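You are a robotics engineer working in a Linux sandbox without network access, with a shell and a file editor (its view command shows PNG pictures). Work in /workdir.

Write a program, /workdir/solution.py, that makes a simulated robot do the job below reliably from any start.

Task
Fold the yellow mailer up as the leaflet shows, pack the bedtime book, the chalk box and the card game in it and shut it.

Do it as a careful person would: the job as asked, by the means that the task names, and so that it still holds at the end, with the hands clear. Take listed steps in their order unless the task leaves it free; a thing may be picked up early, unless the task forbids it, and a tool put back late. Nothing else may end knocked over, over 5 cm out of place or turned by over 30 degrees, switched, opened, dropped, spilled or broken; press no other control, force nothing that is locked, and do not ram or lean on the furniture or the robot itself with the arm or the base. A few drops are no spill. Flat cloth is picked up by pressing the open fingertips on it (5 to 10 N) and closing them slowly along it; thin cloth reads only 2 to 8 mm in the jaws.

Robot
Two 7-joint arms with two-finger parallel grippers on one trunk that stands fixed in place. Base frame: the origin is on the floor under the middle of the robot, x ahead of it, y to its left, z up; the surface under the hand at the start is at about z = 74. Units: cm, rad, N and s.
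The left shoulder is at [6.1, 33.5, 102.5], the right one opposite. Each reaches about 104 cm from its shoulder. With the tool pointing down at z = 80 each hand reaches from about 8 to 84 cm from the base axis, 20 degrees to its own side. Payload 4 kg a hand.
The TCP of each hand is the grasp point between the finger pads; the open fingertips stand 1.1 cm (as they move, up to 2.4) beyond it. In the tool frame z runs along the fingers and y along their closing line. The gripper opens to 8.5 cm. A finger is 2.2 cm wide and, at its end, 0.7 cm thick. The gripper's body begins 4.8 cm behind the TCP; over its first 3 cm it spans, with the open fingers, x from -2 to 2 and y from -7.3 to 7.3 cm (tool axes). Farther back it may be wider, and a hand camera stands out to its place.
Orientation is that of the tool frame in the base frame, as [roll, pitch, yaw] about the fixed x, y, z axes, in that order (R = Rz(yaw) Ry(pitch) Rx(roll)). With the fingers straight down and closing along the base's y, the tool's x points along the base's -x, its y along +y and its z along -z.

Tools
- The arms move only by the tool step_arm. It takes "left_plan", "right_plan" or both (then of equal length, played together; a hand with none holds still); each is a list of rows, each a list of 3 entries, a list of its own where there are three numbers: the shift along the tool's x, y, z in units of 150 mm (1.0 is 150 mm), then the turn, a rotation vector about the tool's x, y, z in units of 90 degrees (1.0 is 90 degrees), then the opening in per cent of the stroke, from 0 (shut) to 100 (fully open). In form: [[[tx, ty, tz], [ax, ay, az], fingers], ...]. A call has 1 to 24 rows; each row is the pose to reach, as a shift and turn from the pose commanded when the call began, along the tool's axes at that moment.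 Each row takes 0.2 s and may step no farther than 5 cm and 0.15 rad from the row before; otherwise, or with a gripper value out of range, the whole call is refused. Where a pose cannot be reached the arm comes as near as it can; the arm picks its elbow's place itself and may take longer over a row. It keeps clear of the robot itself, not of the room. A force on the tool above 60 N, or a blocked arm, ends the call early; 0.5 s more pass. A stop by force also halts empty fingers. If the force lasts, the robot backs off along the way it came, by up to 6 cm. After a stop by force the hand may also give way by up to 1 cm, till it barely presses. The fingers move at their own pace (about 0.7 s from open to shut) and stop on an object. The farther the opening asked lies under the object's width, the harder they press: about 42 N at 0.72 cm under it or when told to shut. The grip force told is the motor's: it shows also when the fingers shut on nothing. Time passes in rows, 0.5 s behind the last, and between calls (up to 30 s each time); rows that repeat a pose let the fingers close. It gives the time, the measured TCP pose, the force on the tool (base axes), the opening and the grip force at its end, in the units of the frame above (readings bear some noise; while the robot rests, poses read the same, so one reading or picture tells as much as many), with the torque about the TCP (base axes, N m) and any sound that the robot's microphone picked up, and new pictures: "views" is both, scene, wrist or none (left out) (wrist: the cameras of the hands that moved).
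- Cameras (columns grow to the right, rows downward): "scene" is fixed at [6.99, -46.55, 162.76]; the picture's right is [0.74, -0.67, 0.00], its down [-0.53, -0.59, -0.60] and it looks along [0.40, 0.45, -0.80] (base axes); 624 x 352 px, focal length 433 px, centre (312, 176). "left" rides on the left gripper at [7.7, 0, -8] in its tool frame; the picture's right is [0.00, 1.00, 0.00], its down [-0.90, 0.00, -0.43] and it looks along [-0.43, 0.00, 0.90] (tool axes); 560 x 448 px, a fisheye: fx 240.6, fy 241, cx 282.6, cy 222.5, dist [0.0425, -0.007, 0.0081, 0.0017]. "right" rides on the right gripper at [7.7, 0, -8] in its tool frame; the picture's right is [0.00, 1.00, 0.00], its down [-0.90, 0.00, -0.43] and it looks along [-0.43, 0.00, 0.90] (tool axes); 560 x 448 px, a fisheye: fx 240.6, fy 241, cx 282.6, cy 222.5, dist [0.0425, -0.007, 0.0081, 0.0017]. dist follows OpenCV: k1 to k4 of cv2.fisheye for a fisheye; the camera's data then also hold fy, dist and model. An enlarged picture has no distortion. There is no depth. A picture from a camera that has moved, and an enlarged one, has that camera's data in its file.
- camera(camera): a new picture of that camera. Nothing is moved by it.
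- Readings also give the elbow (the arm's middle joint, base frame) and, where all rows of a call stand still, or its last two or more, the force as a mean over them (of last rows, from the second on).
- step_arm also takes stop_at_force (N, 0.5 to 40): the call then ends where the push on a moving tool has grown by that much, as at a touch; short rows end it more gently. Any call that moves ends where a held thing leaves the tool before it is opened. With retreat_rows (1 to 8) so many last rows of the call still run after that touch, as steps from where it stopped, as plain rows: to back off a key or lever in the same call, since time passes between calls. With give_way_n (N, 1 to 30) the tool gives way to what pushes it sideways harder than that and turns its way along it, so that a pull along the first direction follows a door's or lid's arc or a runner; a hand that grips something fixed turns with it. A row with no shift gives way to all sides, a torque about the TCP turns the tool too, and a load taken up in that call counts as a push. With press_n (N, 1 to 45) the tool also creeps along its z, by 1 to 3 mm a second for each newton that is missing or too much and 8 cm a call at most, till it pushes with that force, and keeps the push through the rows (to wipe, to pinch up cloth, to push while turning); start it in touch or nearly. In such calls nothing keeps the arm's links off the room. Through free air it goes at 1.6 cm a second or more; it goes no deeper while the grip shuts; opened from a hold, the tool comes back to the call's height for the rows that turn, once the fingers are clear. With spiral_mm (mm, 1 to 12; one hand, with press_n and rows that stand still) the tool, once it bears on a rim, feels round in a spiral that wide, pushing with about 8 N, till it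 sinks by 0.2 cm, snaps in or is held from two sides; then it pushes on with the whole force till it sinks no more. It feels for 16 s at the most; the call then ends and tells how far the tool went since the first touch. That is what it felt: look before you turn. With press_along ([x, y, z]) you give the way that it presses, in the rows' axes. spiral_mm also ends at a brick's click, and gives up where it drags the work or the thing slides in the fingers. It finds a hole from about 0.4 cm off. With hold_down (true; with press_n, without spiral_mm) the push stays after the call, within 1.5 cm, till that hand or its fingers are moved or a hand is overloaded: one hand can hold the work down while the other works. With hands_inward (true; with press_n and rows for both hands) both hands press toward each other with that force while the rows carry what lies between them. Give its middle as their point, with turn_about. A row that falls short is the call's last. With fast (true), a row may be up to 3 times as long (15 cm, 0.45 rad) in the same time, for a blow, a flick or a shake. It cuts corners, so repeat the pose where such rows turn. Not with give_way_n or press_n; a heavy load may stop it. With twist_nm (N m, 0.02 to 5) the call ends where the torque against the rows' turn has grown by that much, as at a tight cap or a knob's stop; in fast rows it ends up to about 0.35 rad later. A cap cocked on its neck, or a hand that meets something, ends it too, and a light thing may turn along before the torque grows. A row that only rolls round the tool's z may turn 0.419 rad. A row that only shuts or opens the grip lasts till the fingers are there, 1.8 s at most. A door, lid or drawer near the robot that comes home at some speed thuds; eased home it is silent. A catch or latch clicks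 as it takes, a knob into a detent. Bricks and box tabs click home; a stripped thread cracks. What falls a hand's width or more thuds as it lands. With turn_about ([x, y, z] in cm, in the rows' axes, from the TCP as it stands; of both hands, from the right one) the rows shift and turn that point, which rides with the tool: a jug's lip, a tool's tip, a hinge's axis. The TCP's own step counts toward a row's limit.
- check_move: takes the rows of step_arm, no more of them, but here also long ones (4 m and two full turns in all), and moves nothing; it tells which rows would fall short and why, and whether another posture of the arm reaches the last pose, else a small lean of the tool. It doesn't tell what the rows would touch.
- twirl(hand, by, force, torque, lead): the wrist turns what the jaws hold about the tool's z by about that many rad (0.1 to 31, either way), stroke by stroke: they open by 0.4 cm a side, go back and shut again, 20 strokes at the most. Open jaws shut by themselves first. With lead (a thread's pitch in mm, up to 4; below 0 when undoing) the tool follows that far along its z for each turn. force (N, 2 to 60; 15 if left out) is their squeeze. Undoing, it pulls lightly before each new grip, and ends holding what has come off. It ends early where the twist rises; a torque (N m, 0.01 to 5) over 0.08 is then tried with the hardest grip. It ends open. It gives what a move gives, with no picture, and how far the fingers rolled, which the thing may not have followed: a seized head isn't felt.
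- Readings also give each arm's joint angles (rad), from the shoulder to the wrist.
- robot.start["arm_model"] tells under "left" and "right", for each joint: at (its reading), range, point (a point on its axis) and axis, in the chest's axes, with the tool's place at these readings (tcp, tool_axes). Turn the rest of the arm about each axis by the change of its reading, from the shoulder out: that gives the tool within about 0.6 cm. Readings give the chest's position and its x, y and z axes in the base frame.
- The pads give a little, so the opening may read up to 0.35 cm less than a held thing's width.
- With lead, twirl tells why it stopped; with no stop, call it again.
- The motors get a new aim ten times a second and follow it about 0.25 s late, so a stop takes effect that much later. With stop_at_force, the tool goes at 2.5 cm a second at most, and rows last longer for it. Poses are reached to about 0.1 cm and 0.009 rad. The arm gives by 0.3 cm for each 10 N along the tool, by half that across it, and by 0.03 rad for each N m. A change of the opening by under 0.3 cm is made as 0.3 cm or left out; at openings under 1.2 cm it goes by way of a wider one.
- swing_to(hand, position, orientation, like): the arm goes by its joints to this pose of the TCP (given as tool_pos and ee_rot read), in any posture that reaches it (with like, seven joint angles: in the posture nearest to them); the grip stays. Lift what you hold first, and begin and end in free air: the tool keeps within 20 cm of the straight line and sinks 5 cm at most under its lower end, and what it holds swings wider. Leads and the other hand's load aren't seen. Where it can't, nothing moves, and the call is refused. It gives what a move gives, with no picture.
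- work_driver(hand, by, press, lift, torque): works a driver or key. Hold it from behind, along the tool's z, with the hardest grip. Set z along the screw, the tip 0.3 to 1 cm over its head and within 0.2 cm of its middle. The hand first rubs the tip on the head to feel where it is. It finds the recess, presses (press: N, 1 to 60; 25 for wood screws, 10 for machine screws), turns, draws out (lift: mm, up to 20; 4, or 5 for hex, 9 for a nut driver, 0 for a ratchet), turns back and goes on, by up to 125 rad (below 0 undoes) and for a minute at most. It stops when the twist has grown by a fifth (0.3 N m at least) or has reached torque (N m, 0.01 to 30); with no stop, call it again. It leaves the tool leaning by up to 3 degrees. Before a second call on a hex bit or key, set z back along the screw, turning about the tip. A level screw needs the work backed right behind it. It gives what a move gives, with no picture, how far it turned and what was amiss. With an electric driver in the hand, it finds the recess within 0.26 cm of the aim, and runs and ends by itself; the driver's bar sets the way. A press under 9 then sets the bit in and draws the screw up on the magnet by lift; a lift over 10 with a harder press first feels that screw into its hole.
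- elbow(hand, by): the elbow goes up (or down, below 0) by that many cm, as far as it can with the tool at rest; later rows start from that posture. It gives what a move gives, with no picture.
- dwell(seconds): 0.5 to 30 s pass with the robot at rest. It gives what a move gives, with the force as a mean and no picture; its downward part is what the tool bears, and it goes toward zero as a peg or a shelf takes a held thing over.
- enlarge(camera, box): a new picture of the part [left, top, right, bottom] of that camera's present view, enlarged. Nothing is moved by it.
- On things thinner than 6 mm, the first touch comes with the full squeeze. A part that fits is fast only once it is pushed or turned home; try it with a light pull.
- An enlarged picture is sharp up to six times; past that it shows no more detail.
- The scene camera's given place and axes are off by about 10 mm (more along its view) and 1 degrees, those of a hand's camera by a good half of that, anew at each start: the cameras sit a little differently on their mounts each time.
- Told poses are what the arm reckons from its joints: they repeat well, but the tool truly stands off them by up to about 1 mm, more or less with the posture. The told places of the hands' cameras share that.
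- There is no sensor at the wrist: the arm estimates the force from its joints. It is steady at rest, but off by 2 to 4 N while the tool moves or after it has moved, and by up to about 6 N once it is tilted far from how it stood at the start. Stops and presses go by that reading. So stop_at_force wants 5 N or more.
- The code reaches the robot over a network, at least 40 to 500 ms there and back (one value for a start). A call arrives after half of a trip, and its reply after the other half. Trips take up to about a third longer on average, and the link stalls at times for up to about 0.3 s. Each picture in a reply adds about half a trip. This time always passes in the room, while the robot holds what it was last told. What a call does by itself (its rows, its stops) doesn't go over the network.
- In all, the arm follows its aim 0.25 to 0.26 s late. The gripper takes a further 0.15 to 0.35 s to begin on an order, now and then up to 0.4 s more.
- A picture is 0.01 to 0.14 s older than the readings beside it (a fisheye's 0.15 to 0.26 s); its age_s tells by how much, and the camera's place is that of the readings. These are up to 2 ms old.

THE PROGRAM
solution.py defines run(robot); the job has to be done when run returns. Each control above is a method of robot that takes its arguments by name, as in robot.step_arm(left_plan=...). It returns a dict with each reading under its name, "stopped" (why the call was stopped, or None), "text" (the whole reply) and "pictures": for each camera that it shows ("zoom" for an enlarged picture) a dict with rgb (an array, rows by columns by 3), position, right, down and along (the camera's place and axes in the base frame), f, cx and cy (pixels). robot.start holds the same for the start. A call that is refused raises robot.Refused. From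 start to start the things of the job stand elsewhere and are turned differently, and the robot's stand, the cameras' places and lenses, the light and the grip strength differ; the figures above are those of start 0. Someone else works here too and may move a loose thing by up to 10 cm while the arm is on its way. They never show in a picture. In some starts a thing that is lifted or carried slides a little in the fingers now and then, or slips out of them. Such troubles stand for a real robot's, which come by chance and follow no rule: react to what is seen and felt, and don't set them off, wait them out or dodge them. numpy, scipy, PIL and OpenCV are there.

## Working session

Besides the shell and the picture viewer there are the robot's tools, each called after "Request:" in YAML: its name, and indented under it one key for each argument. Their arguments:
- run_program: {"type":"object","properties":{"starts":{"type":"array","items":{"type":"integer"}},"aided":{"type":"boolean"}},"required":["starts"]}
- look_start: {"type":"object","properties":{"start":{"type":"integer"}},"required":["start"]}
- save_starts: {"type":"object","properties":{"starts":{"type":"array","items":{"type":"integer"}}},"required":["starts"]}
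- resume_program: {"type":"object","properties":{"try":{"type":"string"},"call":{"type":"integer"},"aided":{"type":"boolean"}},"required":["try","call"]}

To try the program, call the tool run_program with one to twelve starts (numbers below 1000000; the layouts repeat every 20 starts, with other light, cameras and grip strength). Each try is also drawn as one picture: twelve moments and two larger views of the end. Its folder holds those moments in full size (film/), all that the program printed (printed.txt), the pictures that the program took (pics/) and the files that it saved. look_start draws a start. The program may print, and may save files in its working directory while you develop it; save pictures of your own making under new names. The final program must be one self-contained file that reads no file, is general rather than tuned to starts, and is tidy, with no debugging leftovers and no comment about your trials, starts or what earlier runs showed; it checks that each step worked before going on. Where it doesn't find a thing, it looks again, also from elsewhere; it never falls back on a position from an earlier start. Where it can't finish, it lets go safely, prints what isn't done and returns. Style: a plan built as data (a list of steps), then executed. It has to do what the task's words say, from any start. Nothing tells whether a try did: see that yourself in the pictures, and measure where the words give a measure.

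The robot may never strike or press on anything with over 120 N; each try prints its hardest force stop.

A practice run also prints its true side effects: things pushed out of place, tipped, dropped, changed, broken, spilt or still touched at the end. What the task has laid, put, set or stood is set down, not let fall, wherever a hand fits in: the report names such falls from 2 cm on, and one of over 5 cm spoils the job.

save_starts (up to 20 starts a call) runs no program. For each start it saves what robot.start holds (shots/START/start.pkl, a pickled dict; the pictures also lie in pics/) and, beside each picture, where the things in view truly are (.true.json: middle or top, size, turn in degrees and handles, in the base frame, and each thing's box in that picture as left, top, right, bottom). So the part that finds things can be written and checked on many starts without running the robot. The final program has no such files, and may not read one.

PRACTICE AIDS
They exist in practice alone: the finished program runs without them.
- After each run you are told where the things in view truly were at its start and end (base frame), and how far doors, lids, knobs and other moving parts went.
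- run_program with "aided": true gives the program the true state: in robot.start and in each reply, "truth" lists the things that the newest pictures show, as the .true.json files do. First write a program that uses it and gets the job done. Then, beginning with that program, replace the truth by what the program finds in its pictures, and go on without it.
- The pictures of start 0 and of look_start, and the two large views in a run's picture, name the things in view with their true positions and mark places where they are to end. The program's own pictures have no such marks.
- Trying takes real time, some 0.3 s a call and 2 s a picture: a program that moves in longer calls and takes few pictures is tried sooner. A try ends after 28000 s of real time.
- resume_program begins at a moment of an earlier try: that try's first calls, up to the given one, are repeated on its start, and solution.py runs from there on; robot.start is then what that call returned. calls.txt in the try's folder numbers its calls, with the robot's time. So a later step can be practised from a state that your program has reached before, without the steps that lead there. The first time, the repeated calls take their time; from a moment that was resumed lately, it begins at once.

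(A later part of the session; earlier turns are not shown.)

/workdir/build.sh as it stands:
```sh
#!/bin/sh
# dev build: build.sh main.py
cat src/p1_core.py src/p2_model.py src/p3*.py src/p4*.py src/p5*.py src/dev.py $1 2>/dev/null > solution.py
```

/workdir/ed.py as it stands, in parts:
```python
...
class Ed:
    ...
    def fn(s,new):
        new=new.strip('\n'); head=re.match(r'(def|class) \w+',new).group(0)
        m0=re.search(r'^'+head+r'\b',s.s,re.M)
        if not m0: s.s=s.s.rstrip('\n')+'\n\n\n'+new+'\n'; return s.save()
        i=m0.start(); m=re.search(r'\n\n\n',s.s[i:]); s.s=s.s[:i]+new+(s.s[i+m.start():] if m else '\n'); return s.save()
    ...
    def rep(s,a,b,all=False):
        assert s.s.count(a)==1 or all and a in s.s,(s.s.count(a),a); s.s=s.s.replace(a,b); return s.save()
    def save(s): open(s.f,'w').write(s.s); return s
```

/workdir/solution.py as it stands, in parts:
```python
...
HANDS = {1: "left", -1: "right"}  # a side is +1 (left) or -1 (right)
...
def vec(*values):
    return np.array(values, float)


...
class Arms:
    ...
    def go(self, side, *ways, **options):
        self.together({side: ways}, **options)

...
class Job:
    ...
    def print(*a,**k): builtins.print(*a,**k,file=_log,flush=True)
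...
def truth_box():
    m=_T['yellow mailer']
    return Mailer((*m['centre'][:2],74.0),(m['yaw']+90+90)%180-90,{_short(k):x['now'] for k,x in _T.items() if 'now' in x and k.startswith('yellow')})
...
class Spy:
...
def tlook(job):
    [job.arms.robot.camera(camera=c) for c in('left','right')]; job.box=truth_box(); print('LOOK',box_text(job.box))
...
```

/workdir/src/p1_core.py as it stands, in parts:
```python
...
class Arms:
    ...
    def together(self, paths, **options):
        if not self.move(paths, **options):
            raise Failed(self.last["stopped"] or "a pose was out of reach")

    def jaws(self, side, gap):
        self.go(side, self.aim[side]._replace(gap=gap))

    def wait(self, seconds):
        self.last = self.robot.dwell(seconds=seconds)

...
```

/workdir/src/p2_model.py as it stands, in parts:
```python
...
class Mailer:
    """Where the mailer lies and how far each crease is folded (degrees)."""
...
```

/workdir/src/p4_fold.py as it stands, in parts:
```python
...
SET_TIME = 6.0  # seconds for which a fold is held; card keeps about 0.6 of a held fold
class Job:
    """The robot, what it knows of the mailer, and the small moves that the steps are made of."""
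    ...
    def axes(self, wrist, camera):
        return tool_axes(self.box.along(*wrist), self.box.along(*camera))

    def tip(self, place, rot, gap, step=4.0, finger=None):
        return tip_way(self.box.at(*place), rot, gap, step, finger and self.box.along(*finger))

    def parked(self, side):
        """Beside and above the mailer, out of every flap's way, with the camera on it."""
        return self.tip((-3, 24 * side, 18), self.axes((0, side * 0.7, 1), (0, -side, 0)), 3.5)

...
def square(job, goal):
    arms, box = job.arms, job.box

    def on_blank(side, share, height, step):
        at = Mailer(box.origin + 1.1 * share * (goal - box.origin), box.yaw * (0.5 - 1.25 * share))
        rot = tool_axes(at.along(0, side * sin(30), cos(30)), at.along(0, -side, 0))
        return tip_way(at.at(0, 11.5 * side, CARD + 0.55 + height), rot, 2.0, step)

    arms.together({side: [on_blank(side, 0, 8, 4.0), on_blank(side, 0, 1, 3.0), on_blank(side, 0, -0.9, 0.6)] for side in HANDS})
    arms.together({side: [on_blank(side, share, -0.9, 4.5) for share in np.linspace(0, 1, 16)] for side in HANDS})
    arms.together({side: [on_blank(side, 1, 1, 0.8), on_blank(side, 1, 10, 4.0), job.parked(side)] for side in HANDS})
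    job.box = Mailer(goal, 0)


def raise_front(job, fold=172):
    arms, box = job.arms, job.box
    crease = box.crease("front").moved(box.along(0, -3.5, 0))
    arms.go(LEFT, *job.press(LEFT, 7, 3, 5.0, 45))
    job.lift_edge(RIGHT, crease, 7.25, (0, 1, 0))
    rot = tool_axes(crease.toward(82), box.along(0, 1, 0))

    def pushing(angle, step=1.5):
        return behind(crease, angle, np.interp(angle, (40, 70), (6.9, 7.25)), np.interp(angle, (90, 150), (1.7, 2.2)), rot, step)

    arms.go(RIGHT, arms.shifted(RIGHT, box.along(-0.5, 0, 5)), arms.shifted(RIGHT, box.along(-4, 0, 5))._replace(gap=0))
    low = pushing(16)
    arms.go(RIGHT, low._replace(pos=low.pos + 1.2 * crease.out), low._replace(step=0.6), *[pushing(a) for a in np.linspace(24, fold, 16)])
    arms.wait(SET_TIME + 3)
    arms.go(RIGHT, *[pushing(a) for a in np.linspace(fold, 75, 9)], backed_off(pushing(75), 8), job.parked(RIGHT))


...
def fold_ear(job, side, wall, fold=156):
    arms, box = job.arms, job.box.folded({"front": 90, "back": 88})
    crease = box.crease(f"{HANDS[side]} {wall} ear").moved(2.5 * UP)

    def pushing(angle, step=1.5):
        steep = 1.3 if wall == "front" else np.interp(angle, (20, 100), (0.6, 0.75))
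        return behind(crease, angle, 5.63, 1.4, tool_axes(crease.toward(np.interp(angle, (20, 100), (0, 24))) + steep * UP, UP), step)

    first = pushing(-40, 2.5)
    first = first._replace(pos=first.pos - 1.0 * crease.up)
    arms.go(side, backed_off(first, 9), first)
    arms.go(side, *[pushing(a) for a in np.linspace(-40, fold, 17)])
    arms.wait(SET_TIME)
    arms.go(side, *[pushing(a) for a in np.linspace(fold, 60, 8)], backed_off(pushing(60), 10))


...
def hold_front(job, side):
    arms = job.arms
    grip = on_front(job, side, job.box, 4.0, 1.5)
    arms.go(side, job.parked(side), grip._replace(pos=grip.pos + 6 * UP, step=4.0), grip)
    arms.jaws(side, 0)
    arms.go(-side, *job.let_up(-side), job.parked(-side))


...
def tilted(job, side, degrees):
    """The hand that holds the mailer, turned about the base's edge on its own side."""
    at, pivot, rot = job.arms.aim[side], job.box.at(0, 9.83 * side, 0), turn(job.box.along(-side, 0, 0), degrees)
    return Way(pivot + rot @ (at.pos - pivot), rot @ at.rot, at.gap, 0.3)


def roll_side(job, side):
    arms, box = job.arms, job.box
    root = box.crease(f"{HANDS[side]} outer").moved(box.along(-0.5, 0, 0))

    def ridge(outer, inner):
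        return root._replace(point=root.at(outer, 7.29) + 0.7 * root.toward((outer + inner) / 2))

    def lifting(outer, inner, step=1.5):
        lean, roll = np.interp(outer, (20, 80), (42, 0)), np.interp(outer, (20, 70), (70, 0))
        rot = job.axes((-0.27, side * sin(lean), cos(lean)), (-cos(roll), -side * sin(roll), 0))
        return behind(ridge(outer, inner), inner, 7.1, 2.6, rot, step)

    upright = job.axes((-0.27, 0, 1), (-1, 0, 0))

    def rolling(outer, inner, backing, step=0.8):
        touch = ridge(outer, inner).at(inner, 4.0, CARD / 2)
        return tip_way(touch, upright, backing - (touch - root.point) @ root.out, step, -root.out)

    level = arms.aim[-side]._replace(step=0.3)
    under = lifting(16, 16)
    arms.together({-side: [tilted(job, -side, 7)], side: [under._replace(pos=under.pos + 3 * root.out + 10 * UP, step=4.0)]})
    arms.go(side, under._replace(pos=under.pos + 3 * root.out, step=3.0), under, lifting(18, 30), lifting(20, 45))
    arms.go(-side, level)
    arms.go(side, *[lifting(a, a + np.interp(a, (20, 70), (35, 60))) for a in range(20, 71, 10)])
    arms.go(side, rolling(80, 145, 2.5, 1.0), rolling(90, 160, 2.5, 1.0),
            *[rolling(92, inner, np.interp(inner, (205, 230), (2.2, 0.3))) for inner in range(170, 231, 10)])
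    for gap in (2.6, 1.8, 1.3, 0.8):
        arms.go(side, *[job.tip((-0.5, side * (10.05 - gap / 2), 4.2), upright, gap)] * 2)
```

```bash
cd /workdir && cat ed.py; cat loc.py; cat t1.py; sed -n 1,200p mock.py
```

```text
import re
class Ed:
    def __init__(s,f): s.f=f; s.s=open(f).read()
    def fn(s,new):
        new=new.strip('\n'); head=re.match(r'(def|class) \w+',new).group(0)
        m0=re.search(r'^'+head+r'\b',s.s,re.M)
        if not m0: s.s=s.s.rstrip('\n')+'\n\n\n'+new+'\n'; return s.save()
        i=m0.start(); m=re.search(r'\n\n\n',s.s[i:]); s.s=s.s[:i]+new+(s.s[i+m.start():] if m else '\n'); return s.save()
    def rm(s,name):
        i=re.search(r'^(def|class) '+name+r'\b',s.s,re.M).start(); m=re.search(r'\n\n\n',s.s[i:]); s.s=s.s[:i]+(s.s[i+m.end():] if m else ''); return s.save()
    def rep(s,a,b,all=False):
        assert s.s.count(a)==1 or all and a in s.s,(s.s.count(a),a); s.s=s.s.replace(a,b); return s.save()
    def save(s): open(s.f,'w').write(s.s); return s
import mock,numpy as np
LOCAL=1
def load():
    g={'LOCAL':1}
    exec(compile(''.join(open('src/'+f).read() for f in('p1_core.py','p2_model.py','p4_fold.py','dev.py')),'sol','exec'),g); g['Eyes']=g['TruthEyes']; return g
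def begin(preset={},refs={},quiet=False,**kw):
    g=load(); m=mock.Mock(**kw); 
    if quiet: g['print']=lambda *a,**k:None
    job=g['Job'](g['Spy'](m)); job.box=g['truth_box']()
    pr=g.get('print'); g['print']=lambda *a,**k:None
    job.arms.together({s:[job.parked(s)] for s in(1,-1)})
    m.preset(preset,refs); job.look=lambda:g['tlook'](job); job.look(); job.arms.jaws(1,3.5); m.frames=[]
    g['print']=pr or print
    return g,m,job
from loc import *
g,m,job=begin(c=(44,26),yaw=0)
try:
    for f,*a in [('raise_front',),('raise_back',),('fold_ear',-1,'back'),('fold_ear',-1,'front'),('hold_front',-1),('fold_ear',1,'front'),('fold_ear',1,'back'),('stand_back',1),('roll_side',1),('let_go',-1),('stand_back',-1),('roll_side',-1)]:
        g[f](job,*a); job.look()
except g['Failed'] as e: print('FAIL',e)
m.film('pics/m.png',n=12,i0=len(m.frames)-70,az=200,el=25,dist=55,at=[0,8,7])
"""local physics mock (dev only)"""
import numpy as np, mujoco, pickle, copy
from scipy.spatial.transform import Rotation as Rot
from PIL import Image
import cv2
exec(open('src/p1_core.py').read()+open('src/p2_model.py').read())
LONG={'front':'front wall','back':'back wall','lid':'lid','tuck':'tuck flap'}
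for h in('left','right'):
    for a,b in {'front ear':'front ear','back ear':'back ear','wing':'lid wing','outer':'outer wall','top':'wall top','inner':'inner wall'}.items(): LONG[h+' '+a]=h+' '+b
S=lambda v:' '.join('%.6f'%x for x in np.ravel(v))
AM=pickle.load(open('shots/0/start.pkl','rb'))['arm_model']
def fk(h,q):
    m=AM[h]; R=np.eye(3); t=np.zeros(3); ax=[]; pt=[]
    for a,p,q0,qq in zip(m['axis'],m['point'],m['at'],q):
        a=np.array(a); p=np.array(p); ax.append(R@a); pt.append(R@p+t+[0,0,102.5])
        F=cv2.Rodrigues(a/np.linalg.norm(a)*(qq-q0))[0]; t=t+R@(p-F@p); R=R@F
    return R@m['tcp']+t+[0,0,102.5],R@np.array(m['tool_axes']).T,np.array(ax),np.array(pt)
def ik(h,q,p,R):
    lo,hi=np.array(AM[h]['range']).T
    for it in range(25):
        P,Q,ax,pt=fk(h,q); e=np.r_[p-P,30*Rot.from_matrix(R@Q.T).as_rotvec()]
        if np.linalg.norm(e)<0.03 and it>1: break
        J=np.vstack([np.cross(ax,P-pt).T,30*ax.T]); w=np.ones(7)
        x=(2*q-lo-hi)/(hi-lo); g=-0.06*x**7+0.0004*np.r_[np.cross(ax,pt[3]-pt)[:3,2],0,0,0,0]
        if it>1: g=g*0
        for k in range(3):
            Jw=J*w; dq=g*w+Jw.T@np.linalg.solve(Jw@Jw.T+np.eye(6),e-Jw@g)
            bad=((q+dq<lo)|(q+dq>hi))&(w>0)
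            if not bad.any(): break
            w[bad]=0
        q=np.clip(q+dq*min(1,0.3/np.abs(dq).max()),lo,hi)
    return q,np.linalg.norm(e)
class Mock:
    class Refused(Exception): pass
    def __init__(s,c=(43,26),yaw=0,k=0.95,set_=0.535,mu=1.0,mut=0.4,muc=0.35,err=(0,0,0),useik=True,items=False):
        s.err=err; s.set=set_; s.useik=useik; meshes=[]; s.len={}
        def mesh(name,pts): meshes.append('<mesh name="%s" vertex="%s"/>'%(name,S(np.array(pts)/100)))
        def body(n):
            p=PANELS[n]; h=np.array(p.hinge,float); o=np.array(p.outline,float)-h
            ph=np.array(PANELS[p.parent].hinge,float) if p.parent else None
            out=np.array(p.out,float); ax=np.array([out[1],-out[0]])
            if p.parent:
                root=abs(o@out)<1e-6; L=np.ptp(o[root]@ax); o[root]+=out*0.16
            for m,q in PANELS.items():
                if q.parent==n:
                    oo=np.array(q.out,float); on=abs((o+h-q.hinge)@oo)<1e-6; o[on]-=oo*0.16
            if len(o)==4 and 'inner' not in n: g='type="box" pos="%s" size="%s"'%(S(np.r_[o.mean(0),0]/100),S(np.r_[np.ptp(o,axis=0)/2,0.145]/100))
            else: mesh(n,[(*x,z) for x in o for z in(-.145,.145)]); g='type="mesh" mesh="%s"'%n
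            x='<body name="%s" pos="%s" %s>'%(n,S((np.r_[h-ph,0] if p.parent else np.r_[c,74.15])/100),'' if p.parent else 'euler="0 0 %f"'%np.radians(yaw))
            if p.parent:
                kk=k*L/100
                x+='<joint name="%s" axis="%s" stiffness="%f" frictionloss="%f" damping="%f" armature="%g" range="-1.0 3.1" solreffriction="0.004 1" solimpfriction="0.999 0.999 0.001"/>'%(n,S(np.r_[ax,0]),kk,kk*np.radians(8.9),kk*0.03,kk*4e-4)
            else: x+='<freejoint name="base"/>'
            x+='<geom name="%s" %s density="200" friction="%f" contype="1" conaffinity="7"/>'%(n,g,muc)
            return x+''.join(body(m) for m,q in PANELS.items() if q.parent==n)+'</body>'
        def box(n,x,y,z,ct,fr=0.5):
            b=np.array([x,y,z],float); return '<geom name="%s" type="box" pos="%s" size="%s" friction="%f" mass="0.02" contype="%d" conaffinity="%d"/>'%(n,S(b.mean(1)/100),S(abs(b[:,1]-b[:,0])/200),fr,ct,7-ct)
        def grip(h,ct):
            x='<body name="%s" gravcomp="1"><inertial pos="0 0 0" mass="1" diaginertia=".01 .01 .01"/>'%h
            for i in range(3): x+='<joint name="%s%d" type="slide" axis="%s" stiffness="%d" damping="70"/>'%(h,i,S(np.eye(3)[i]),(1600,1600,2400)[i])
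            x+='<joint name="%sb" type="ball" stiffness="33" damping="1"/>'%h
            x+=box(h+' palm',(-3.75,3.75),(-4.25,4.25),(-13.8,-6.3),ct)+box(h+' cam',(5.5,10.5),(-2.3,2.3),(-11.5,-6.8),ct)+box(h+' plug',(-5.5,0),(-2,2),(-13.5,-9.5),ct)+box(h+' vis',(0,7.5),(-4.5,4.5),(-18,-14.5),ct)
            x+='<geom name="%s wrist" type="capsule" fromto="0 0 -0.18 0 0 -0.31" size="0.047" mass="0.01" contype="%d" conaffinity="%d"/>'%(h,ct,7-ct)
            for sg,f in((1,'a'),(-1,'b')):
                n=h+f
                x+=box(n+' link',(-2,2),(-.5,.5),(-2.4,2.4),ct)
                mesh(n,[(a*w,sg*y,z) for a in(-1,1) for w,y,z in((1.1,.3,-3.75),(1.1,1.3,-3.75),(1.4,.3,-5.3),(1.4,2.6,-5.3))])
                x+='<body name="%s" gravcomp="1"><joint name="%sy" type="slide" axis="0 %d 0" damping="150" armature="1"/><joint name="%sz" type="slide" axis="0 0 1" stiffness="50000" damping="300" armature="1"/>'%(n,n,sg,n)
                x+=box(n+' pad',(-1.1,1.1),(0,sg*.75),(-3.75,0),ct,mu)+box(n+' step',(-.8,.8),(sg*.7,sg*1.3),(-3.75,-.5),ct,mu)
                x+='<geom name="%s fol" type="mesh" mesh="%s" mass="0.01" friction="0.8" contype="%d" conaffinity="%d"/></body>'%(n,n,ct,7-ct)
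            return x+'</body>'
        B=body('base')+grip('left',2)+grip('right',4)
        if items: B+='<body pos="%s"><freejoint/><geom name="stack" type="box" size=".046 .028 .024" mass="0.15" contype="1" conaffinity="7"/></body>'%S(np.r_[c[0]+.4,c[1],76.75]/100)
        xml='''<mujoco><compiler angle="radian"/><option timestep="0.001" integrator="implicitfast" cone="elliptic" impratio="10"><flag midphase="disable"/></option>
        <default><geom solref="0.003 1" solimp="0.99 0.999 0.0005"/></default><asset>%s</asset><worldbody><geom name="table" type="plane" size="2 2 .1" pos="0 0 .74" friction="%f" contype="1" conaffinity="7"/>%s</worldbody>
        <equality><joint joint1="leftay" joint2="leftby" solref="0.003 1"/><joint joint1="rightay" joint2="rightby" solref="0.003 1"/></equality>
        <actuator>%s</actuator></mujoco>'''%(''.join(meshes),mut,B,''.join('<position joint="%s" kp="20000" forcerange="-42 42"/>'%j for j in('leftay','leftby','rightay','rightby')))
        s.m=mujoco.MjModel.from_xml_string(xml); s.d=mujoco.MjData(s.m)
        s.names=[n for n in PANELS if n!='base']; s.qa=np.array([s.m.joint(n).qposadr[0] for n in s.names]); s.lock=set()
        R0=np.diag([-1.,1,-1]); s.cmd={'left':[np.array([53.2,11.15,97.5]),R0,100],'right':[np.array([52.35,-34.5,98.5]),R0,100]}
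        s.g={h:8.5 for h in s.cmd}; s.q={h:np.array(AM[h]['at']) for h in s.cmd}; s.gq={h:[8.5]*25 for h in s.cmd}
        s.ids={h:dict(t=s.m.joint(h+'0').qposadr[0],y=[s.m.joint(h+f+'y').qposadr[0] for f in'ab'],l=[s.m.geom(h+f+' link').id for f in'ab']) for h in s.cmd}
        for h in s.cmd:
            for l in s.ids[h]['l']: s.m.geom_sameframe[l]=0
            s.d.qpos[s.ids[h]['y']]=0.0425; s.aim(h,*s.cmd[h]); t=s.ids[h]['t']; s.d.qpos[t:t+7]=s.m.qpos_spring[t:t+7]
        s.frames=[]; s.touch={}; s.warn={}; s.peak={'left':0,'right':0}
        for i in range(20): s.tick()
        s.start=s.reply()
    def preset(s,ang,refs={}):
        for n,a in ang.items():
            i=s.m.joint(n).qposadr[0]; s.d.qpos[i]=np.radians(a); s.m.qpos_spring[i]=np.radians(refs.get(n,max(0,a-10)))
        for i in range(30): s.tick()
        s.start=s.reply()
    def aim(s,h,p,R,g,quat=None):
        I=s.ids[h]; t=I['t']; s.m.qpos_spring[t:t+3]=p/100; s.m.qpos_spring[t+3:t+7]=np.roll(Rot.from_matrix(R).as_quat(),1) if quat is None else quat
        s.gq[h].append(g*.085); gg=s.gq[h].pop(0); s.g[h]+=min(.12,max(-.12,gg-s.g[h])); i=0 if h=='left' else 2; s.d.ctrl[i:i+2]=s.g[h]/200
        gap=max(0,s.d.qpos[I['y'][0]]*200); e=tip_reach(gap)
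        if abs(gap-I.get('gap',-1))>0.01:
          I['gap']=gap
          for sg,y,l in zip((1,-1),I['y'],I['l']):
            s.m.qpos_spring[y+1]=e/100; a=np.array([gap/2+2.1,e-5.1]); b=np.array([5.5+gap*.12,-6.6-gap*.22]); mid=(a+b)/2; an=np.arctan2(b[0]-a[0],a[1]-b[1])*sg
            s.m.geom_pos[l]=[0,sg*mid[0]/100,mid[1]/100]; s.m.geom_quat[l]=[np.cos(an/2),np.sin(an/2),0,0]
    def ang(s): return dict(zip(s.names,np.degrees(s.d.qpos[s.qa])))
    def tick(s):
        mujoco.mj_step(s.m,s.d,10); q=s.d.qpos[s.qa]; r=s.m.qpos_spring[s.qa]
        s.mx=np.maximum(getattr(s,'mx',0*q),np.maximum(abs(q),(abs(r)+.122)/.58*(abs(r)>.01))); e=.122+(.955-s.set)*s.mx
        s.m.qpos_spring[s.qa]=r+(np.clip(r,q-e,q+e)-r)*0.01/1.5; s.m.dof_frictionloss[s.qa-1]=s.m.jnt_stiffness[s.m.dof_jntid[s.qa-1]]*(.01+.06*s.mx)
    def note(s):
        f=np.zeros(6)
        for i,c in enumerate(s.d.contact):
            a,b=sorted([s.m.geom(g).name for g in c.geom],key=lambda n:n in PANELS or n=='table')
            if 'table' in(a,b) and (a in PANELS or b in PANELS): continue
            mujoco.mj_contactForce(s.m,s.d,i,f)
            if f[0]>0.1: s.touch[a,b]=max(s.touch.get((a,b),0),f[0])
        A=s.ang()
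        for h in s.cmd:
            s.peak[h]=max(s.peak[h],np.linalg.norm(s.force(h)))
            if h not in s.lock and A[h+' top']+A[h+' inner']>160:
                M=Mailer((0,0,0),0,A); R,t=M.frames()[h+' inner']; sg=1 if h=='left' else -1
                if abs((R@[0,sg*24.92,0]+t)[1]*sg-9.1)<0.3:
                    s.lock.add(h); s.sound='click'
                    for n in('outer','top','inner'): j=s.m.joint(h+' '+n); j.range[:]=np.radians([88.5,91.5])
        s.frames.append((s.d.qpos.copy(),s.m.geom_pos.copy(),s.m.geom_quat.copy()))
    def force(s,h):
        v=s.m.joint(h+'0').dofadr[0]; return s.d.qfrc_constraint[v:v+3].copy()
    def reply(s,text='',stopped=None):
        r=dict(clock=s.d.time,text=text,stopped=stopped,pictures={})
        for h in s.cmd:
            b=s.d.body(h); r[h+'_tool_pos']=b.xpos*100; r[h+'_ee_rot']=Rot.from_matrix(b.xmat.reshape(3,3)).as_euler('xyz'); r[h+'_force']=s.force(h).round(1).tolist()
            r[h+'_finger_gap']=round(s.d.qpos[s.ids[h]['y']].sum()*100,2); r[h+'_joint angles']=s.q[h].round(2).tolist(); r[h+'_elbow']=fk(h,s.q[h])[3][3].round(1).tolist()
        b=s.d.body('base'); R=b.xmat.reshape(3,3)
        r['truth']=[dict(name='yellow mailer',centre=(b.xpos*100+[s.err[0],s.err[1],0]).round(1).tolist(),yaw=round(np.degrees(np.arctan2(R[1,0],R[0,0]))-90+s.err[2],1),tilt=round(np.degrees(np.arccos(min(1,R[2,2])))))]+[dict(name='yellow mailer '+LONG[n],now=round(a)) for n,a in s.ang().items()]
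        return r
    def camera(s,camera): return s.reply()
    def elbow(s,**k): return s.reply()
    def dwell(s,seconds):
        for i in range(int(seconds*100)): s.tick()
        s.note(); return s.reply()
    def step_arm(s,left_plan=None,right_plan=None,views=None,stop_at_force=None,**kw):
        P={h:p for h,p in(('left',left_plan),('right',right_plan)) if p}; c0=copy.deepcopy(s.cmd); n=len(list(P.values())[0]); s.sound=''; stopped=None
        f0={h:s.force(h) for h in P}
        for i in range(n+2):
            prev=copy.deepcopy(s.cmd); T=20
            for h,p in P.items():
                if i<n and not stopped:
                    t,a,g=p[i]; s.cmd[h]=[c0[h][0]+c0[h][1]@t*15,c0[h][1]@Rot.from_rotvec(np.array(a)*np.pi/2).as_matrix(),g]
                    if s.useik:
                        s.q[h],e=ik(h,s.q[h],*s.cmd[h][:2]); lo,hi=np.array(AM[h]['range']).T; mg=np.minimum(s.q[h]-lo,hi-s.q[h]); mg[3]=min(mg[3],(s.q[h][3]-.3)/2)
                        if e>0.3: s.warn[h+' UNREACHED']=round(max(e,s.warn.get(h+' UNREACHED',0)),1)
                        for j in np.where(mg<0.12)[0]: s.warn['%s j%d'%(h,j+1)]=round(s.q[h][j],2)
                    if g!=prev[h][2] and np.allclose(s.cmd[h][0],prev[h][0],atol=1e-3): T=int(35+abs(g-prev[h][2])*.7)
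            qs={h:[np.roll(Rot.from_matrix(x[h][1]).as_quat(),1) for x in(prev,s.cmd)] for h in s.cmd}
            for k in range(1,T+1):
                for h in s.cmd:
                    a,b=qs[h]; q=a*(1-k/T)+b*np.sign(a@b)*k/T
                    s.aim(h,prev[h][0]+(s.cmd[h][0]-prev[h][0])*k/T,None,s.cmd[h][2],q/np.linalg.norm(q))
                s.tick()
            s.note()
            if stop_at_force and any(np.linalg.norm(s.force(h)-f0[h])>stop_at_force for h in P): stopped='force'
            if any(np.linalg.norm(s.force(h))>60 for h in P): stopped='force 60'
        return s.reply('sound: '+s.sound if s.sound else '',stopped)
    def render(s,fr,az=200,el=30,dist=70,at=None,size=(320,250),fov=36):
        d=mujoco.MjData(s.m); keep=s.m.geom_pos.copy(),s.m.geom_quat.copy(); d.qpos[:],s.m.geom_pos[:],s.m.geom_quat[:]=fr; mujoco.mj_kinematics(s.m,d)
        W,H=size; at=d.body('base').xpos*100+(at if at is not None else [0,0,7]); v=vec(cos(az)*cos(el),sin(az)*cos(el),sin(el)); eye=at+v*dist
        r=unit(np.cross(-v,UP)); dn=np.cross(-v,r); f=H/2/np.tan(np.radians(fov/2)); C=np.array([r,dn,-v])
        im=np.full((H,W,3),205,np.uint8); zb=np.zeros((H,W)); X,Y=np.meshgrid((np.arange(W)-W/2)/f,(np.arange(H)-H/2)/f); idb=np.zeros((H,W),int)
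        from scipy.spatial import ConvexHull
        for g in range(1,s.m.ngeom):
            t=s.m.geom_type[g]; z=s.m.geom_size[g]
            if t==7: k=s.m.geom_dataid[g]; V=s.m.mesh_vert[s.m.mesh_vertadr[k]:][:s.m.mesh_vertnum[k]]
            elif t==6: V=np.array([[a,b,c] for a in(-1,1) for b in(-1,1) for c in(-1,1)])*z
            else: V=np.array([[z[0]*cos(a),z[0]*sin(a),c*(z[1]+z[0]*.8)] for a in range(0,360,45) for c in(-1,1)])
            V=((V@d.geom_xmat[g].reshape(3,3).T+d.geom_xpos[g])*100-eye)@C.T
            if V[:,2].min()<3: continue
            hull=ConvexHull(V); n=s.m.geom(g).name; col=np.array((250,150,40) if 'ear' in n else (240,195,30) if n in PANELS else (90,160,90) if n[0]=='l' else (100,110,200))
            for sx,e in zip(hull.simplices,hull.equations):
                if e[3]<=0: continue
                px=V[sx,:2]/V[sx,2:]*f+[W/2,H/2]; x0,y0=np.clip(px.min(0).astype(int),0,[W,H]); x1,y1=np.clip(px.max(0).astype(int)+2,0,[W,H])
                if x1<=x0 or y1<=y0: continue
                mk=np.zeros((y1-y0,x1-x0),np.uint8); cv2.fillConvexPoly(mk,((px-[x0,y0])*16).astype(np.int32),1,8,4); sl=np.s_[y0:y1,x0:x1]
                iz=np.minimum(-(e[0]*X[sl]+e[1]*Y[sl]+e[2])/e[3],1/V[sx,2].min()); w=(mk>0)&(iz>zb[sl]); zb[sl][w]=iz[w]; im[sl][w]=col*(.55+.45*abs(e[:3]@unit((.4,.6,.7)))); idb[sl][w]=g
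        im[1:,1:][(idb[1:,1:]!=idb[:-1,1:])|(idb[1:,1:]!=idb[1:,:-1])]//=3
        s.m.geom_pos[:],s.m.geom_quat[:]=keep
        return im
    def film(s,name,i0=0,i1=None,n=12,cols=4,**kw):
        idx=np.linspace(i0,(i1 or len(s.frames))-1,n).astype(int); ims=[]
        for i in idx:
            im=s.render(s.frames[i],**kw); cv2.putText(im,str(i),(3,14),0,.5,(0,0,0)); ims.append(im)
        Image.fromarray(np.vstack([np.hstack(ims[i:i+cols]) for i in range(0,n,cols)])).save(name)
    def report(s):
        t=' '.join('%s/%s=%.0f'%(a.replace('left','L').replace('right','R'),b.replace('left','L').replace('right','R'),f) for (a,b),f in s.touch.items() if abs(f-getattr(s,'old',{}).get((a,b),-9))>2.5); s.old=s.touch; w={k:float(v) for k,v in s.warn.items()}
        s.touch={}; s.warn={}; return '#%d %s %s'%(len(s.frames),t,w or '')
```

```bash
cd /workdir
python3 - <<'EOF'
from ed import Ed
e=Ed('src/p4_fold.py')
e.rep('''    for gap in (2.6, 1.8, 1.3, 0.8):
        arms.go(side, *[job.tip((-0.5, side * (10.05 - gap / 2), 4.2), upright, gap)] * 2)
''','''
    def astride(gap, height, step=0.6):
        return job.tip((-0.5, side * (10.05 - max(gap, 1.0) / 2), height), upright, gap, step)

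    arms.go(side, astride(3.2, 4.2), astride(3.4, 1.5))
    arms.go(side, *[astride(gap, 1.5) for gap in np.repeat((2.6, 2.0, 1.4, 0.3), 3)])
    arms.go(side, astride(3.0, 1.5))
    arms.go(side, astride(3.0, 10, 2.0), astride(0, 10))
    arms.go(side, astride(0, 8.3), astride(0, 7.0, 0.3))
    arms.go(side, astride(0, 12, 2.0), job.parked(side))
''')
e.rep('def raise_front(job, fold=172)','def raise_front(job, fold=165)')
e.rep('''    first = pushing(-40, 2.5)
''','''    start = min(-40, job.box.angles[f"{HANDS[side]} {wall} ear"] - 15)
    first = pushing(start, 2.5)
''')
e.rep('np.linspace(-40, fold, 17)','np.linspace(start, fold, 17)')
e.rep('''    arms.go(-side, *job.let_up(-side), job.parked(-side))
''','')
e.rep('tilted(job, -side, 7)','tilted(job, -side, 9)')
e.fn('''
def let_up(job, side):
    job.arms.go(side, *job.let_up(side), job.parked(side))
''')
EOF
cat > e_fold.py <<'EOF'
def run(robot):
    job=Job(Spy(robot)); job.box=truth_box(); a=job.arms
    try:
        square(job,vec(np.clip(job.box.origin[0],43,46),26,74)); tlook(job)
        for f,*x in [(raise_front,),(raise_back,),(hold_front,-1),(let_up,1),(fold_ear,1,'back'),(fold_ear,1,'front'),(hold_front,1),(let_go,-1),(fold_ear,-1,'back'),(fold_ear,-1,'front'),(stand_back,-1),(roll_side,-1),(hold_front,-1),(let_go,1),(roll_side,1),(let_go,-1)]:
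            f(job,*x); tlook(job); A=job.box.angles
            if A['front']<70 or f is raise_back and A['back']<70 or f is roll_side and A[HANDS[x[0]]+' top']<60: break
    except Failed as e: print('FAIL',e)
EOF
./build.sh e_fold.py; python3 -m pyflakes solution.py
```

```text
python3.13: No module named pyflakes
```

Request:
run_program:
  starts: [1,4]
  aided: true

```text
start 1: the program ran to its end; ended at 255 s after 93 calls; force stops 0; side effects: parcel front is still touched; picture: runs/028_start1/film.png
truly, at the start (base frame, cm): yellow mailer middle [44.3, 11.9, 74.1], turned -119.0 degrees; bedtime book middle [53.2, -39.5, 75.3], turned 109.0 degrees; yellow mailer inside top [44.6, 11.7, 74.3], turned -119.0 degrees; chalk box middle [50.3, -31.2, 75.3], turned 19.0 degrees; card game middle [47.4, -22.9, 75.3], turned 19.0 degrees; yellow mailer back wall middle [52.9, 7.2, 74.1], turned to -0.0 degrees (shut 90.0, open 0.0); gift tray middle [50.3, -31.2, 74.5], turned 19.0 degrees; yellow mailer front wall middle [35.7, 16.6, 74.1], turned to 0.0 degrees (shut 90.0, open 0.0); yellow mailer right outer wall middle [37.8, 0.0, 74.1], turned to 0.0 degrees (shut 90.0, open 0.0); yellow mailer left outer wall middle [50.7, 23.8, 74.1], turned to 0.0 degrees (shut 90.0, open 0.0); yellow mailer right back ear middle [46.9, -3.5, 74.1], turned to 0.0 degrees (shut 90.0, open 0.0); yellow mailer left back ear middle [58.6, 18.1, 74.1], turned to 0.0 degrees (shut 90.0, open 0.0); yellow mailer right front ear middle [29.9, 5.8, 74.1], turned to -0.0 degrees (shut 90.0, open 0.0); yellow mailer left front ear middle [41.6, 27.3, 74.1], turned to -0.0 degrees (shut 90.0, open 0.0); yellow mailer right wall top middle [35.9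, -3.5, 74.1], turned to 0.0 degrees (shut 90.0, open 0.0); yellow mailer left wall top middle [52.6, 27.3, 74.1], turned to 0.0 degrees (shut 90.0, open 0.0)
truly, at the end (base frame, cm): yellow mailer middle [44.3, 25.3, 74.2], turned -92.0 degrees; bedtime book middle [53.2, -39.5, 75.3], turned 109.0 degrees; yellow mailer inside top [44.7, 25.3, 74.4], turned -92.0 degrees; chalk box middle [50.3, -31.2, 75.3], turned 19.0 degrees; card game middle [47.4, -22.9, 75.3], turned 19.0 degrees; yellow mailer left front ear middle [41.2, 35.0, 77.7], turned to 89.4 degrees (shut 90.0, open 0.0); yellow mailer front wall middle [38.1, 25.6, 77.8], turned to 89.8 degrees (shut 90.0, open 0.0); yellow mailer left back ear middle [48.3, 35.0, 77.9], turned to 84.2 degrees (shut 90.0, open 0.0); yellow mailer left outer wall middle [44.7, 38.8, 74.2], turned to 0.5 degrees (shut 90.0, open 0.0); yellow mailer left wall top middle [44.8, 42.8, 74.2], turned to 0.3 degrees (shut 90.0, open 0.0); yellow mailer back wall middle [50.7, 25.2, 77.9], turned to 84.7 degrees (shut 90.0, open 0.0); yellow mailer left lid wing middle [52.0, 36.6, 87.4], turned to 0.0 degrees (shut 90.0, open 0.0); yellow mailer lid middle [51.6, 25.2, 87.5], turned to 0.6 degrees (shut 90.0, open 0.0); yellow mailer right front ear middle [40.6, 16.0, 77.8], turned to 89.5 degrees (shut 90.0, open 0.0); yellow mailer left inner wall middle [45.0, 46.7, 74.2], turned to 0.5 degrees (shut 90.0, open 0.0); yellow mailer right wall top middle [43.8, 11.0, 80.3], turned to 55.7 degrees (shut 90.0, open 0.0)
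truly, parts that move: yellow mailer back wall turns from 90 (shut) to 0 (open) degrees: -0 at the start, -0 to 89.6 on the way, 84.7 at the end; yellow mailer front wall turns from 90 (shut) to 0 (open) degrees: 0 at the start, 0 to 156 on the way, 89.8 at the end; yellow mailer right outer wall turns from 90 (shut) to 0 (open) degrees: 0 at the start, 0 to 90.3 on the way, 53 at the end; yellow mailer left outer wall turns from 90 (shut) to 0 (open) degrees: 0 at the start, -5.3 to 8.5 on the way, 0.5 at the end; yellow mailer right back ear turns from 90 (shut) to 0 (open) degrees: 0 at the start, -51.1 to 146 on the way, 90.6 at the end; yellow mailer left back ear turns from 90 (shut) to 0 (open) degrees: 0 at the start, -34.1 to 145.6 on the way, 84.2 at the end; yellow mailer right front ear turns from 90 (shut) to 0 (open) degrees: -0 at the start, -61.4 to 153.5 on the way, 89.5 at the end; yellow mailer left front ear turns from 90 (shut) to 0 (open) degrees: -0 at the start, -61.4 to 153 on the way, 89.4 at the end

start 4: the program ran to its end; ended at 15 s after 3 calls; force stops 0; side effects: none; picture: runs/028_start4/film.png
truly, at the start (base frame, cm): yellow mailer middle [50.4, 12.9, 74.1], turned -29.0 degrees; bedtime book middle [52.0, -34.4, 75.3], turned 37.0 degrees; yellow mailer inside top [50.6, 13.3, 74.3], turned -29.0 degrees; chalk box middle [59.0, -29.2, 75.3], turned -53.0 degrees; card game middle [66.1, -23.9, 75.3], turned -53.0 degrees; gift tray middle [59.0, -29.2, 74.5], turned -53.0 degrees; yellow mailer front wall middle [45.8, 4.3, 74.1], turned to 0.0 degrees (shut 90.0, open 0.0); yellow mailer left front ear middle [35.0, 10.3, 74.1], turned to -0.0 degrees (shut 90.0, open 0.0); yellow mailer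 left outer wall middle [38.6, 19.3, 74.1], turned to -0.0 degrees (shut 90.0, open 0.0); yellow mailer right front ear middle [56.6, -1.4, 74.1], turned to -0.0 degrees (shut 90.0, open 0.0); yellow mailer right outer wall middle [62.3, 6.5, 74.1], turned to 0.0 degrees (shut 90.0, open 0.0); yellow mailer back wall middle [55.1, 21.5, 74.1], turned to -0.0 degrees (shut 90.0, open 0.0); yellow mailer left wall top middle [35.1, 21.2, 74.1], turned to 0.0 degrees (shut 90.0, open 0.0); yellow mailer left back ear middle [44.3, 27.2, 74.1], turned to 0.0 degrees (shut 90.0, open 0.0); yellow mailer right wall top middle [65.8, 4.6, 74.1], turned to 0.0 degrees (shut 90.0, open 0.0); yellow mailer left inner wall middle [31.6, 23.1, 74.1], turned to -0.0 degrees (shut 90.0, open 0.0)
truly, at the end (base frame, cm): yellow mailer middle [47.3, 24.4, 74.2], turned -84.0 degrees; bedtime book middle [52.0, -34.4, 75.3], turned 37.0 degrees; yellow mailer inside top [47.7, 24.5, 74.3], turned -84.0 degrees; chalk box middle [59.0, -29.2, 75.3], turned -53.0 degrees; card game middle [66.1, -23.9, 75.3], turned -53.0 degrees; yellow mailer front wall middle [37.6, 23.5, 74.2], turned to -0.0 degrees (shut 90.0, open 0.0); yellow mailer left front ear middle [36.5, 35.7, 74.2], turned to 0.0 degrees (shut 90.0, open 0.0); yellow mailer right back ear middle [58.1, 13.2, 74.2], turned to 0.1 degrees (shut 90.0, open 0.0); yellow mailer right lid wing middle [67.8, 14.9, 74.2], turned to 0.1 degrees (shut 90.0, open 0.0); yellow mailer right inner wall middle [49.4, 3.1, 74.2], turned to 0.0 degrees (shut 90.0, open 0.0); yellow mailer right front ear middle [38.9, 11.3, 74.2], turned to 0.1 degrees (shut 90.0, open 0.0); yellow mailer right wall top middle [49.0, 7.0, 74.2],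 turned to 0.0 degrees (shut 90.0, open 0.0); yellow mailer left outer wall middle [46.0, 37.9, 74.2], turned to 0.0 degrees (shut 90.0, open 0.0); yellow mailer right outer wall middle [48.6, 11.0, 74.2], turned to 0.0 degrees (shut 90.0, open 0.0); yellow mailer left wall top middle [45.7, 41.8, 74.2], turned to 0.0 degrees (shut 90.0, open 0.0); yellow mailer left inner wall middle [45.3, 45.7, 74.2], turned to 0.0 degrees (shut 90.0, open 0.0)
truly, parts that move: yellow mailer front wall turns from 90 (shut) to 0 (open) degrees: 0 at the start, 0 to 0 on the way, -0 at the end; yellow mailer left front ear turns from 90 (shut) to 0 (open) degrees: -0 at the start, -0 to -0 on the way, 0 at the end; yellow mailer left outer wall turns from 90 (shut) to 0 (open) degrees: -0 at the start, -0 to -0 on the way, 0 at the end; yellow mailer right front ear turns from 90 (shut) to 0 (open) degrees: -0 at the start, -0 to 0.1 on the way, 0.1 at the end; yellow mailer right outer wall turns from 90 (shut) to 0 (open) degrees: 0 at the start, 0 to 0 on the way, 0 at the end; yellow mailer back wall turns from 90 (shut) to 0 (open) degrees: -0 at the start, -0 to -0 on the way, -0 at the end; yellow mailer left wall top turns from 90 (shut) to 0 (open) degrees: 0 at the start, 0 to 0 on the way, 0 at the end; yellow mailer left back ear turns from 90 (shut) to 0 (open) degrees: 0 at the start, 0 to 0 on the way, -0 at the end
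```

```bash
cd /workdir && ./lg 2 170 | grep -E "runs|LOOK|FAIL|roll_side|\['"
```

```text
runs/028_start1/ 07:08:48
LOOK (44.3 25.3 -2.0) 
LOOK (44.5 25.3 -1.0) f=92 lfe=-33 rfe=-61
[23] raise_back:5 t73 L[ 0  2 -1] g4.9 e125 (44.6 25.3 0.1 -1 t0)  ['stopped in row 4 (left hand): the held thing left the tool; the commanded pose is now the measured on
LOOK (44.4 25.3 -2.0) f=89 b=88 lfe=-33 lbe=-16 rfe=-33 rbe=-13
LOOK (44.4 25.3 -2.0) f=89 b=88 lfe=-33 lbe=-16 rfe=-33 rbe=-13
LOOK (44.3 25.3 -2.0) f=90 b=86 lfe=-33 lbe=-16 rfe=-33 rbe=-13
LOOK (44.3 25.3 -2.0) f=90 b=78 lfe=-33 lbe=84 rfe=-33 rbe=-13
LOOK (44.3 25.3 -2.0) f=90 b=76 lfe=90 lbe=84 rfe=-33 rbe=-13
LOOK (44.3 25.3 -2.0) f=90 b=76 lfe=90 lbe=84 rfe=-33 rbe=-13
LOOK (44.2 25.3 -2.0) f=90 b=76 lfe=90 lbe=84 rfe=-33 rbe=-13
LOOK (44.2 25.3 -2.0) f=90 b=79 lfe=90 lbe=84 rfe=-33 rbe=85
LOOK (44.2 25.3 -2.0) f=90 b=79 lfe=90 lbe=84 rfe=90 rbe=85
LOOK (44.2 25.3 -2.0) f=90 b=88 lfe=90 lbe=84 rfe=90 rbe=85 rw=-11
[81] roll_side:20 t227 L[ 0  0 -1] g0.3 e129 R[-1 -1  0] g0.0 e136 (44.3 25.5 1.6 -2 t9) lo=8  
[82] roll_side:21 t230 R[ 0 -5 -1] g0.0 e131 (44.3 25.7 1.5 -2 t8) ri=6 rt=7 ro=7  
[83] roll_side:22 t232 L[1 2 0] g0.3 e132 (44.2 25.4 0.1 -2 t0) ro=24 lo=0  
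[84] roll_side:23 t235 R[0 0 0] g0.0 e134 (44.2 25.4 0.1 -2 t0) ro=89 rbe=89 b=86  
[85] roll_side:24 t238 R[-1  0  4] g3.9 e129 (44.3 25.3 0.0 -2 t0) rt=99 ri=32  
[86] roll_side:30 t240 R[-1 -2  7] g3.5 e127 (44.3 25.4 0.0 -2 t0) ri=57  
[87] roll_side:31 t243 R[0 3 4] g1.0 e128 (44.3 25.3 0.0 -2 t0) ri=109 rt=69  
[88] roll_side:32 t245 R[ 0 -2 -1] g3.0 e127 (44.3 25.5 0.1 -2 t0)   
[89] roll_side:33 t248 R[0 2 0] g0.0 e131 (44.3 25.1 0.5 -2 t3) ri=59 rt=53 ro=51 rbe=85 lo=2 b=84  
[90] roll_side:34 t250 R[-2  0 13] g0.0 e131 (44.3 25.4 0.1 -2 t0) ri=60 rt=55 ro=53 rbe=90 lo=0  
[91] roll_side:35 t254 R[ 0  0 -1] g3.5 e141 (44.3 25.3 0.1 -2 t0)   
LOOK (44.3 25.4 -2.0) f=90 b=85 lfe=89 lbe=84 rfe=90 rbe=91 rw=-11 ro=53 rt=56 ri=61
runs/028_start4/ 07:08:48
[3] square:10 t15 L[-2 -1  0] g3.5 e144 R[-4  3  1] g3.5 e112 (47.3 24.4 0.1 6 t0)  ['left hand out of reach, approached as far as the arm can: row 17 (row 17: joint 4 at
FAIL a pose was out of reach
```

```bash
cd /workdir && python3 - <<'EOF'
from ed import Ed
e=Ed('src/p4_fold.py')
e.rep('''    arms.together({side: [on_blank(side, 1, 1, 0.8), on_blank(side, 1, 10, 4.0), job.parked(side)] for side in HANDS})
    job.box = Mailer(goal, 0)
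''','''    job.box = Mailer(goal, 0)
    arms.together({side: [on_blank(side, 1, 1, 0.8), on_blank(side, 1, 10, 4.0), job.parked(side)] for side in HANDS})
''')
s=e.s; i=s.index("\n    def astride"); j=s.index("def let_up(job")
e.s=s[:i]+'''

def lock_side(job, side):
    arms = job.arms
    upright = job.axes((-0.27, 0, 1), (-1, 0, 0))

    def astride(gap, height, step=0.6):
        return job.tip((-0.5, side * (10.0 - max(gap, 1.0) / 2), height), upright, gap, step)

    arms.go(side, astride(3.2, 4.2), astride(3.4, 2.0))
    arms.go(side, *[astride(gap, 2.0) for gap in np.repeat((2.6, 2.0, 1.4, 0.3), 3)])
    arms.go(side, astride(0.3, 0.7, 0.2))
    arms.wait(SET_TIME / 2)
    arms.jaws(side, 2.5)
    arms.go(side, astride(0, 10, 2.0)._replace(gap=2.5), astride(0, 10))
    arms.go(side, astride(0, 8.3), astride(0, 7.0, 0.3))
    arms.go(side, astride(0, 12, 2.0), job.parked(side))


'''+s[j:]; e.save()
EOF
cat > e.py <<'EOF'
def run(robot):
    job=Job(Spy(robot)); job.box=truth_box(); a=job.arms; a.aim[1]=a.aim[1]._replace(gap=0)
    try:
        for f,*x in [(lock_side,-1),(hold_front,-1),(let_go,1),(roll_side,1),(lock_side,1),(let_go,-1)]:
            f(job,*x); tlook(job); A=job.box.angles
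    except Failed as e: print('FAIL',e)
EOF
./build.sh e.py
```

```text
(no output)
```

Request:
resume_program:
  try: "028_start1"
  call: 85
  aided: true

```text
start 1: the program ran to its end; ended at 319 s after 39 calls; force stops 0; side effects: none; picture: runs/029_start1/film.png
truly, at the start (base frame, cm): yellow mailer middle [44.3, 11.9, 74.1], turned -119.0 degrees; bedtime book middle [53.2, -39.5, 75.3], turned 109.0 degrees; yellow mailer inside top [44.6, 11.7, 74.3], turned -119.0 degrees; chalk box middle [50.3, -31.2, 75.3], turned 19.0 degrees; card game middle [47.4, -22.9, 75.3], turned 19.0 degrees; yellow mailer back wall middle [52.9, 7.2, 74.1], turned to -0.0 degrees (shut 90.0, open 0.0); gift tray middle [50.3, -31.2, 74.5], turned 19.0 degrees; yellow mailer front wall middle [35.7, 16.6, 74.1], turned to 0.0 degrees (shut 90.0, open 0.0); yellow mailer right outer wall middle [37.8, 0.0, 74.1], turned to 0.0 degrees (shut 90.0, open 0.0); yellow mailer left outer wall middle [50.7, 23.8, 74.1], turned to 0.0 degrees (shut 90.0, open 0.0); yellow mailer right back ear middle [46.9, -3.5, 74.1], turned to 0.0 degrees (shut 90.0, open 0.0); yellow mailer left back ear middle [58.6, 18.1, 74.1], turned to 0.0 degrees (shut 90.0, open 0.0); yellow mailer right front ear middle [29.9, 5.8, 74.1], turned to -0.0 degrees (shut 90.0, open 0.0); yellow mailer left front ear middle [41.6, 27.3, 74.1], turned to -0.0 degrees (shut 90.0, open 0.0); yellow mailer right wall top middle [35.9, -3.5, 74.1], turned to 0.0 degrees (shut 90.0, open 0.0); yellow mailer left wall top middle [52.6, 27.3, 74.1], turned to 0.0 degrees (shut 90.0, open 0.0)
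truly, at the end (base frame, cm): yellow mailer middle [44.1, 25.1, 74.1], turned -92.0 degrees; bedtime book middle [53.2, -39.5, 75.3], turned 109.0 degrees; yellow mailer inside top [44.5, 25.1, 74.3], turned -92.0 degrees; chalk box middle [50.3, -31.2, 75.3], turned 19.0 degrees; card game middle [47.4, -22.9, 75.3], turned 19.0 degrees; yellow mailer left lid wing middle [50.8, 36.4, 87.5], turned to 0.0 degrees (shut 90.0, open 0.0); yellow mailer right lid wing middle [50.5, 13.5, 87.5], turned to -10.9 degrees (shut 90.0, open 0.0); yellow mailer left wall top middle [44.5, 34.6, 81.4], turned to 94.1 degrees (shut 90.0, open 0.0); yellow mailer right wall top middle [43.8, 15.6, 81.5], turned to 81.3 degrees (shut 90.0, open 0.0); yellow mailer left outer wall middle [44.5, 35.0, 77.8], turned to 89.6 degrees (shut 90.0, open 0.0); yellow mailer right outer wall middle [43.8, 15.3, 77.8], turned to 89.7 degrees (shut 90.0, open 0.0); yellow mailer left front ear middle [41.1, 34.7, 77.7], turned to 89.6 degrees (shut 90.0, open 0.0); yellow mailer right front ear middle [40.5, 15.7, 77.7], turned to 89.6 degrees (shut 90.0, open 0.0); yellow mailer right inner wall middle [43.8, 16.0, 78.0], turned to 98.0 degrees (shut 90.0, open 0.0); yellow mailer left inner wall middle [44.4, 34.3, 77.8], turned to 85.3 degrees (shut 90.0, open 0.0); yellow mailer left back ear middle [47.9, 34.5, 77.7], turned to 89.6 degrees (shut 90.0, open 0.0)
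truly, parts that move: yellow mailer back wall turns from 90 (shut) to 0 (open) degrees: -0 at the start, -0 to 89.6 on the way, 89.3 at the end; yellow mailer front wall turns from 90 (shut) to 0 (open) degrees: 0 at the start, 0 to 156 on the way, 90.2 at the end; yellow mailer right outer wall turns from 90 (shut) to 0 (open) degrees: 0 at the start, 0 to 90.3 on the way, 89.7 at the end; yellow mailer left outer wall turns from 90 (shut) to 0 (open) degrees: 0 at the start, -5.3 to 90.3 on the way, 89.6 at the end; yellow mailer right back ear turns from 90 (shut) to 0 (open) degrees: 0 at the start, -51.1 to 146 on the way, 89.6 at the end; yellow mailer left back ear turns from 90 (shut) to 0 (open) degrees: 0 at the start, -34.1 to 145.6 on the way, 89.6 at the end; yellow mailer right front ear turns from 90 (shut) to 0 (open) degrees: -0 at the start, -61.4 to 153.5 on the way, 89.6 at the end; yellow mailer left front ear turns from 90 (shut) to 0 (open) degrees: -0 at the start, -61.4 to 153 on the way, 89.6 at the end
```

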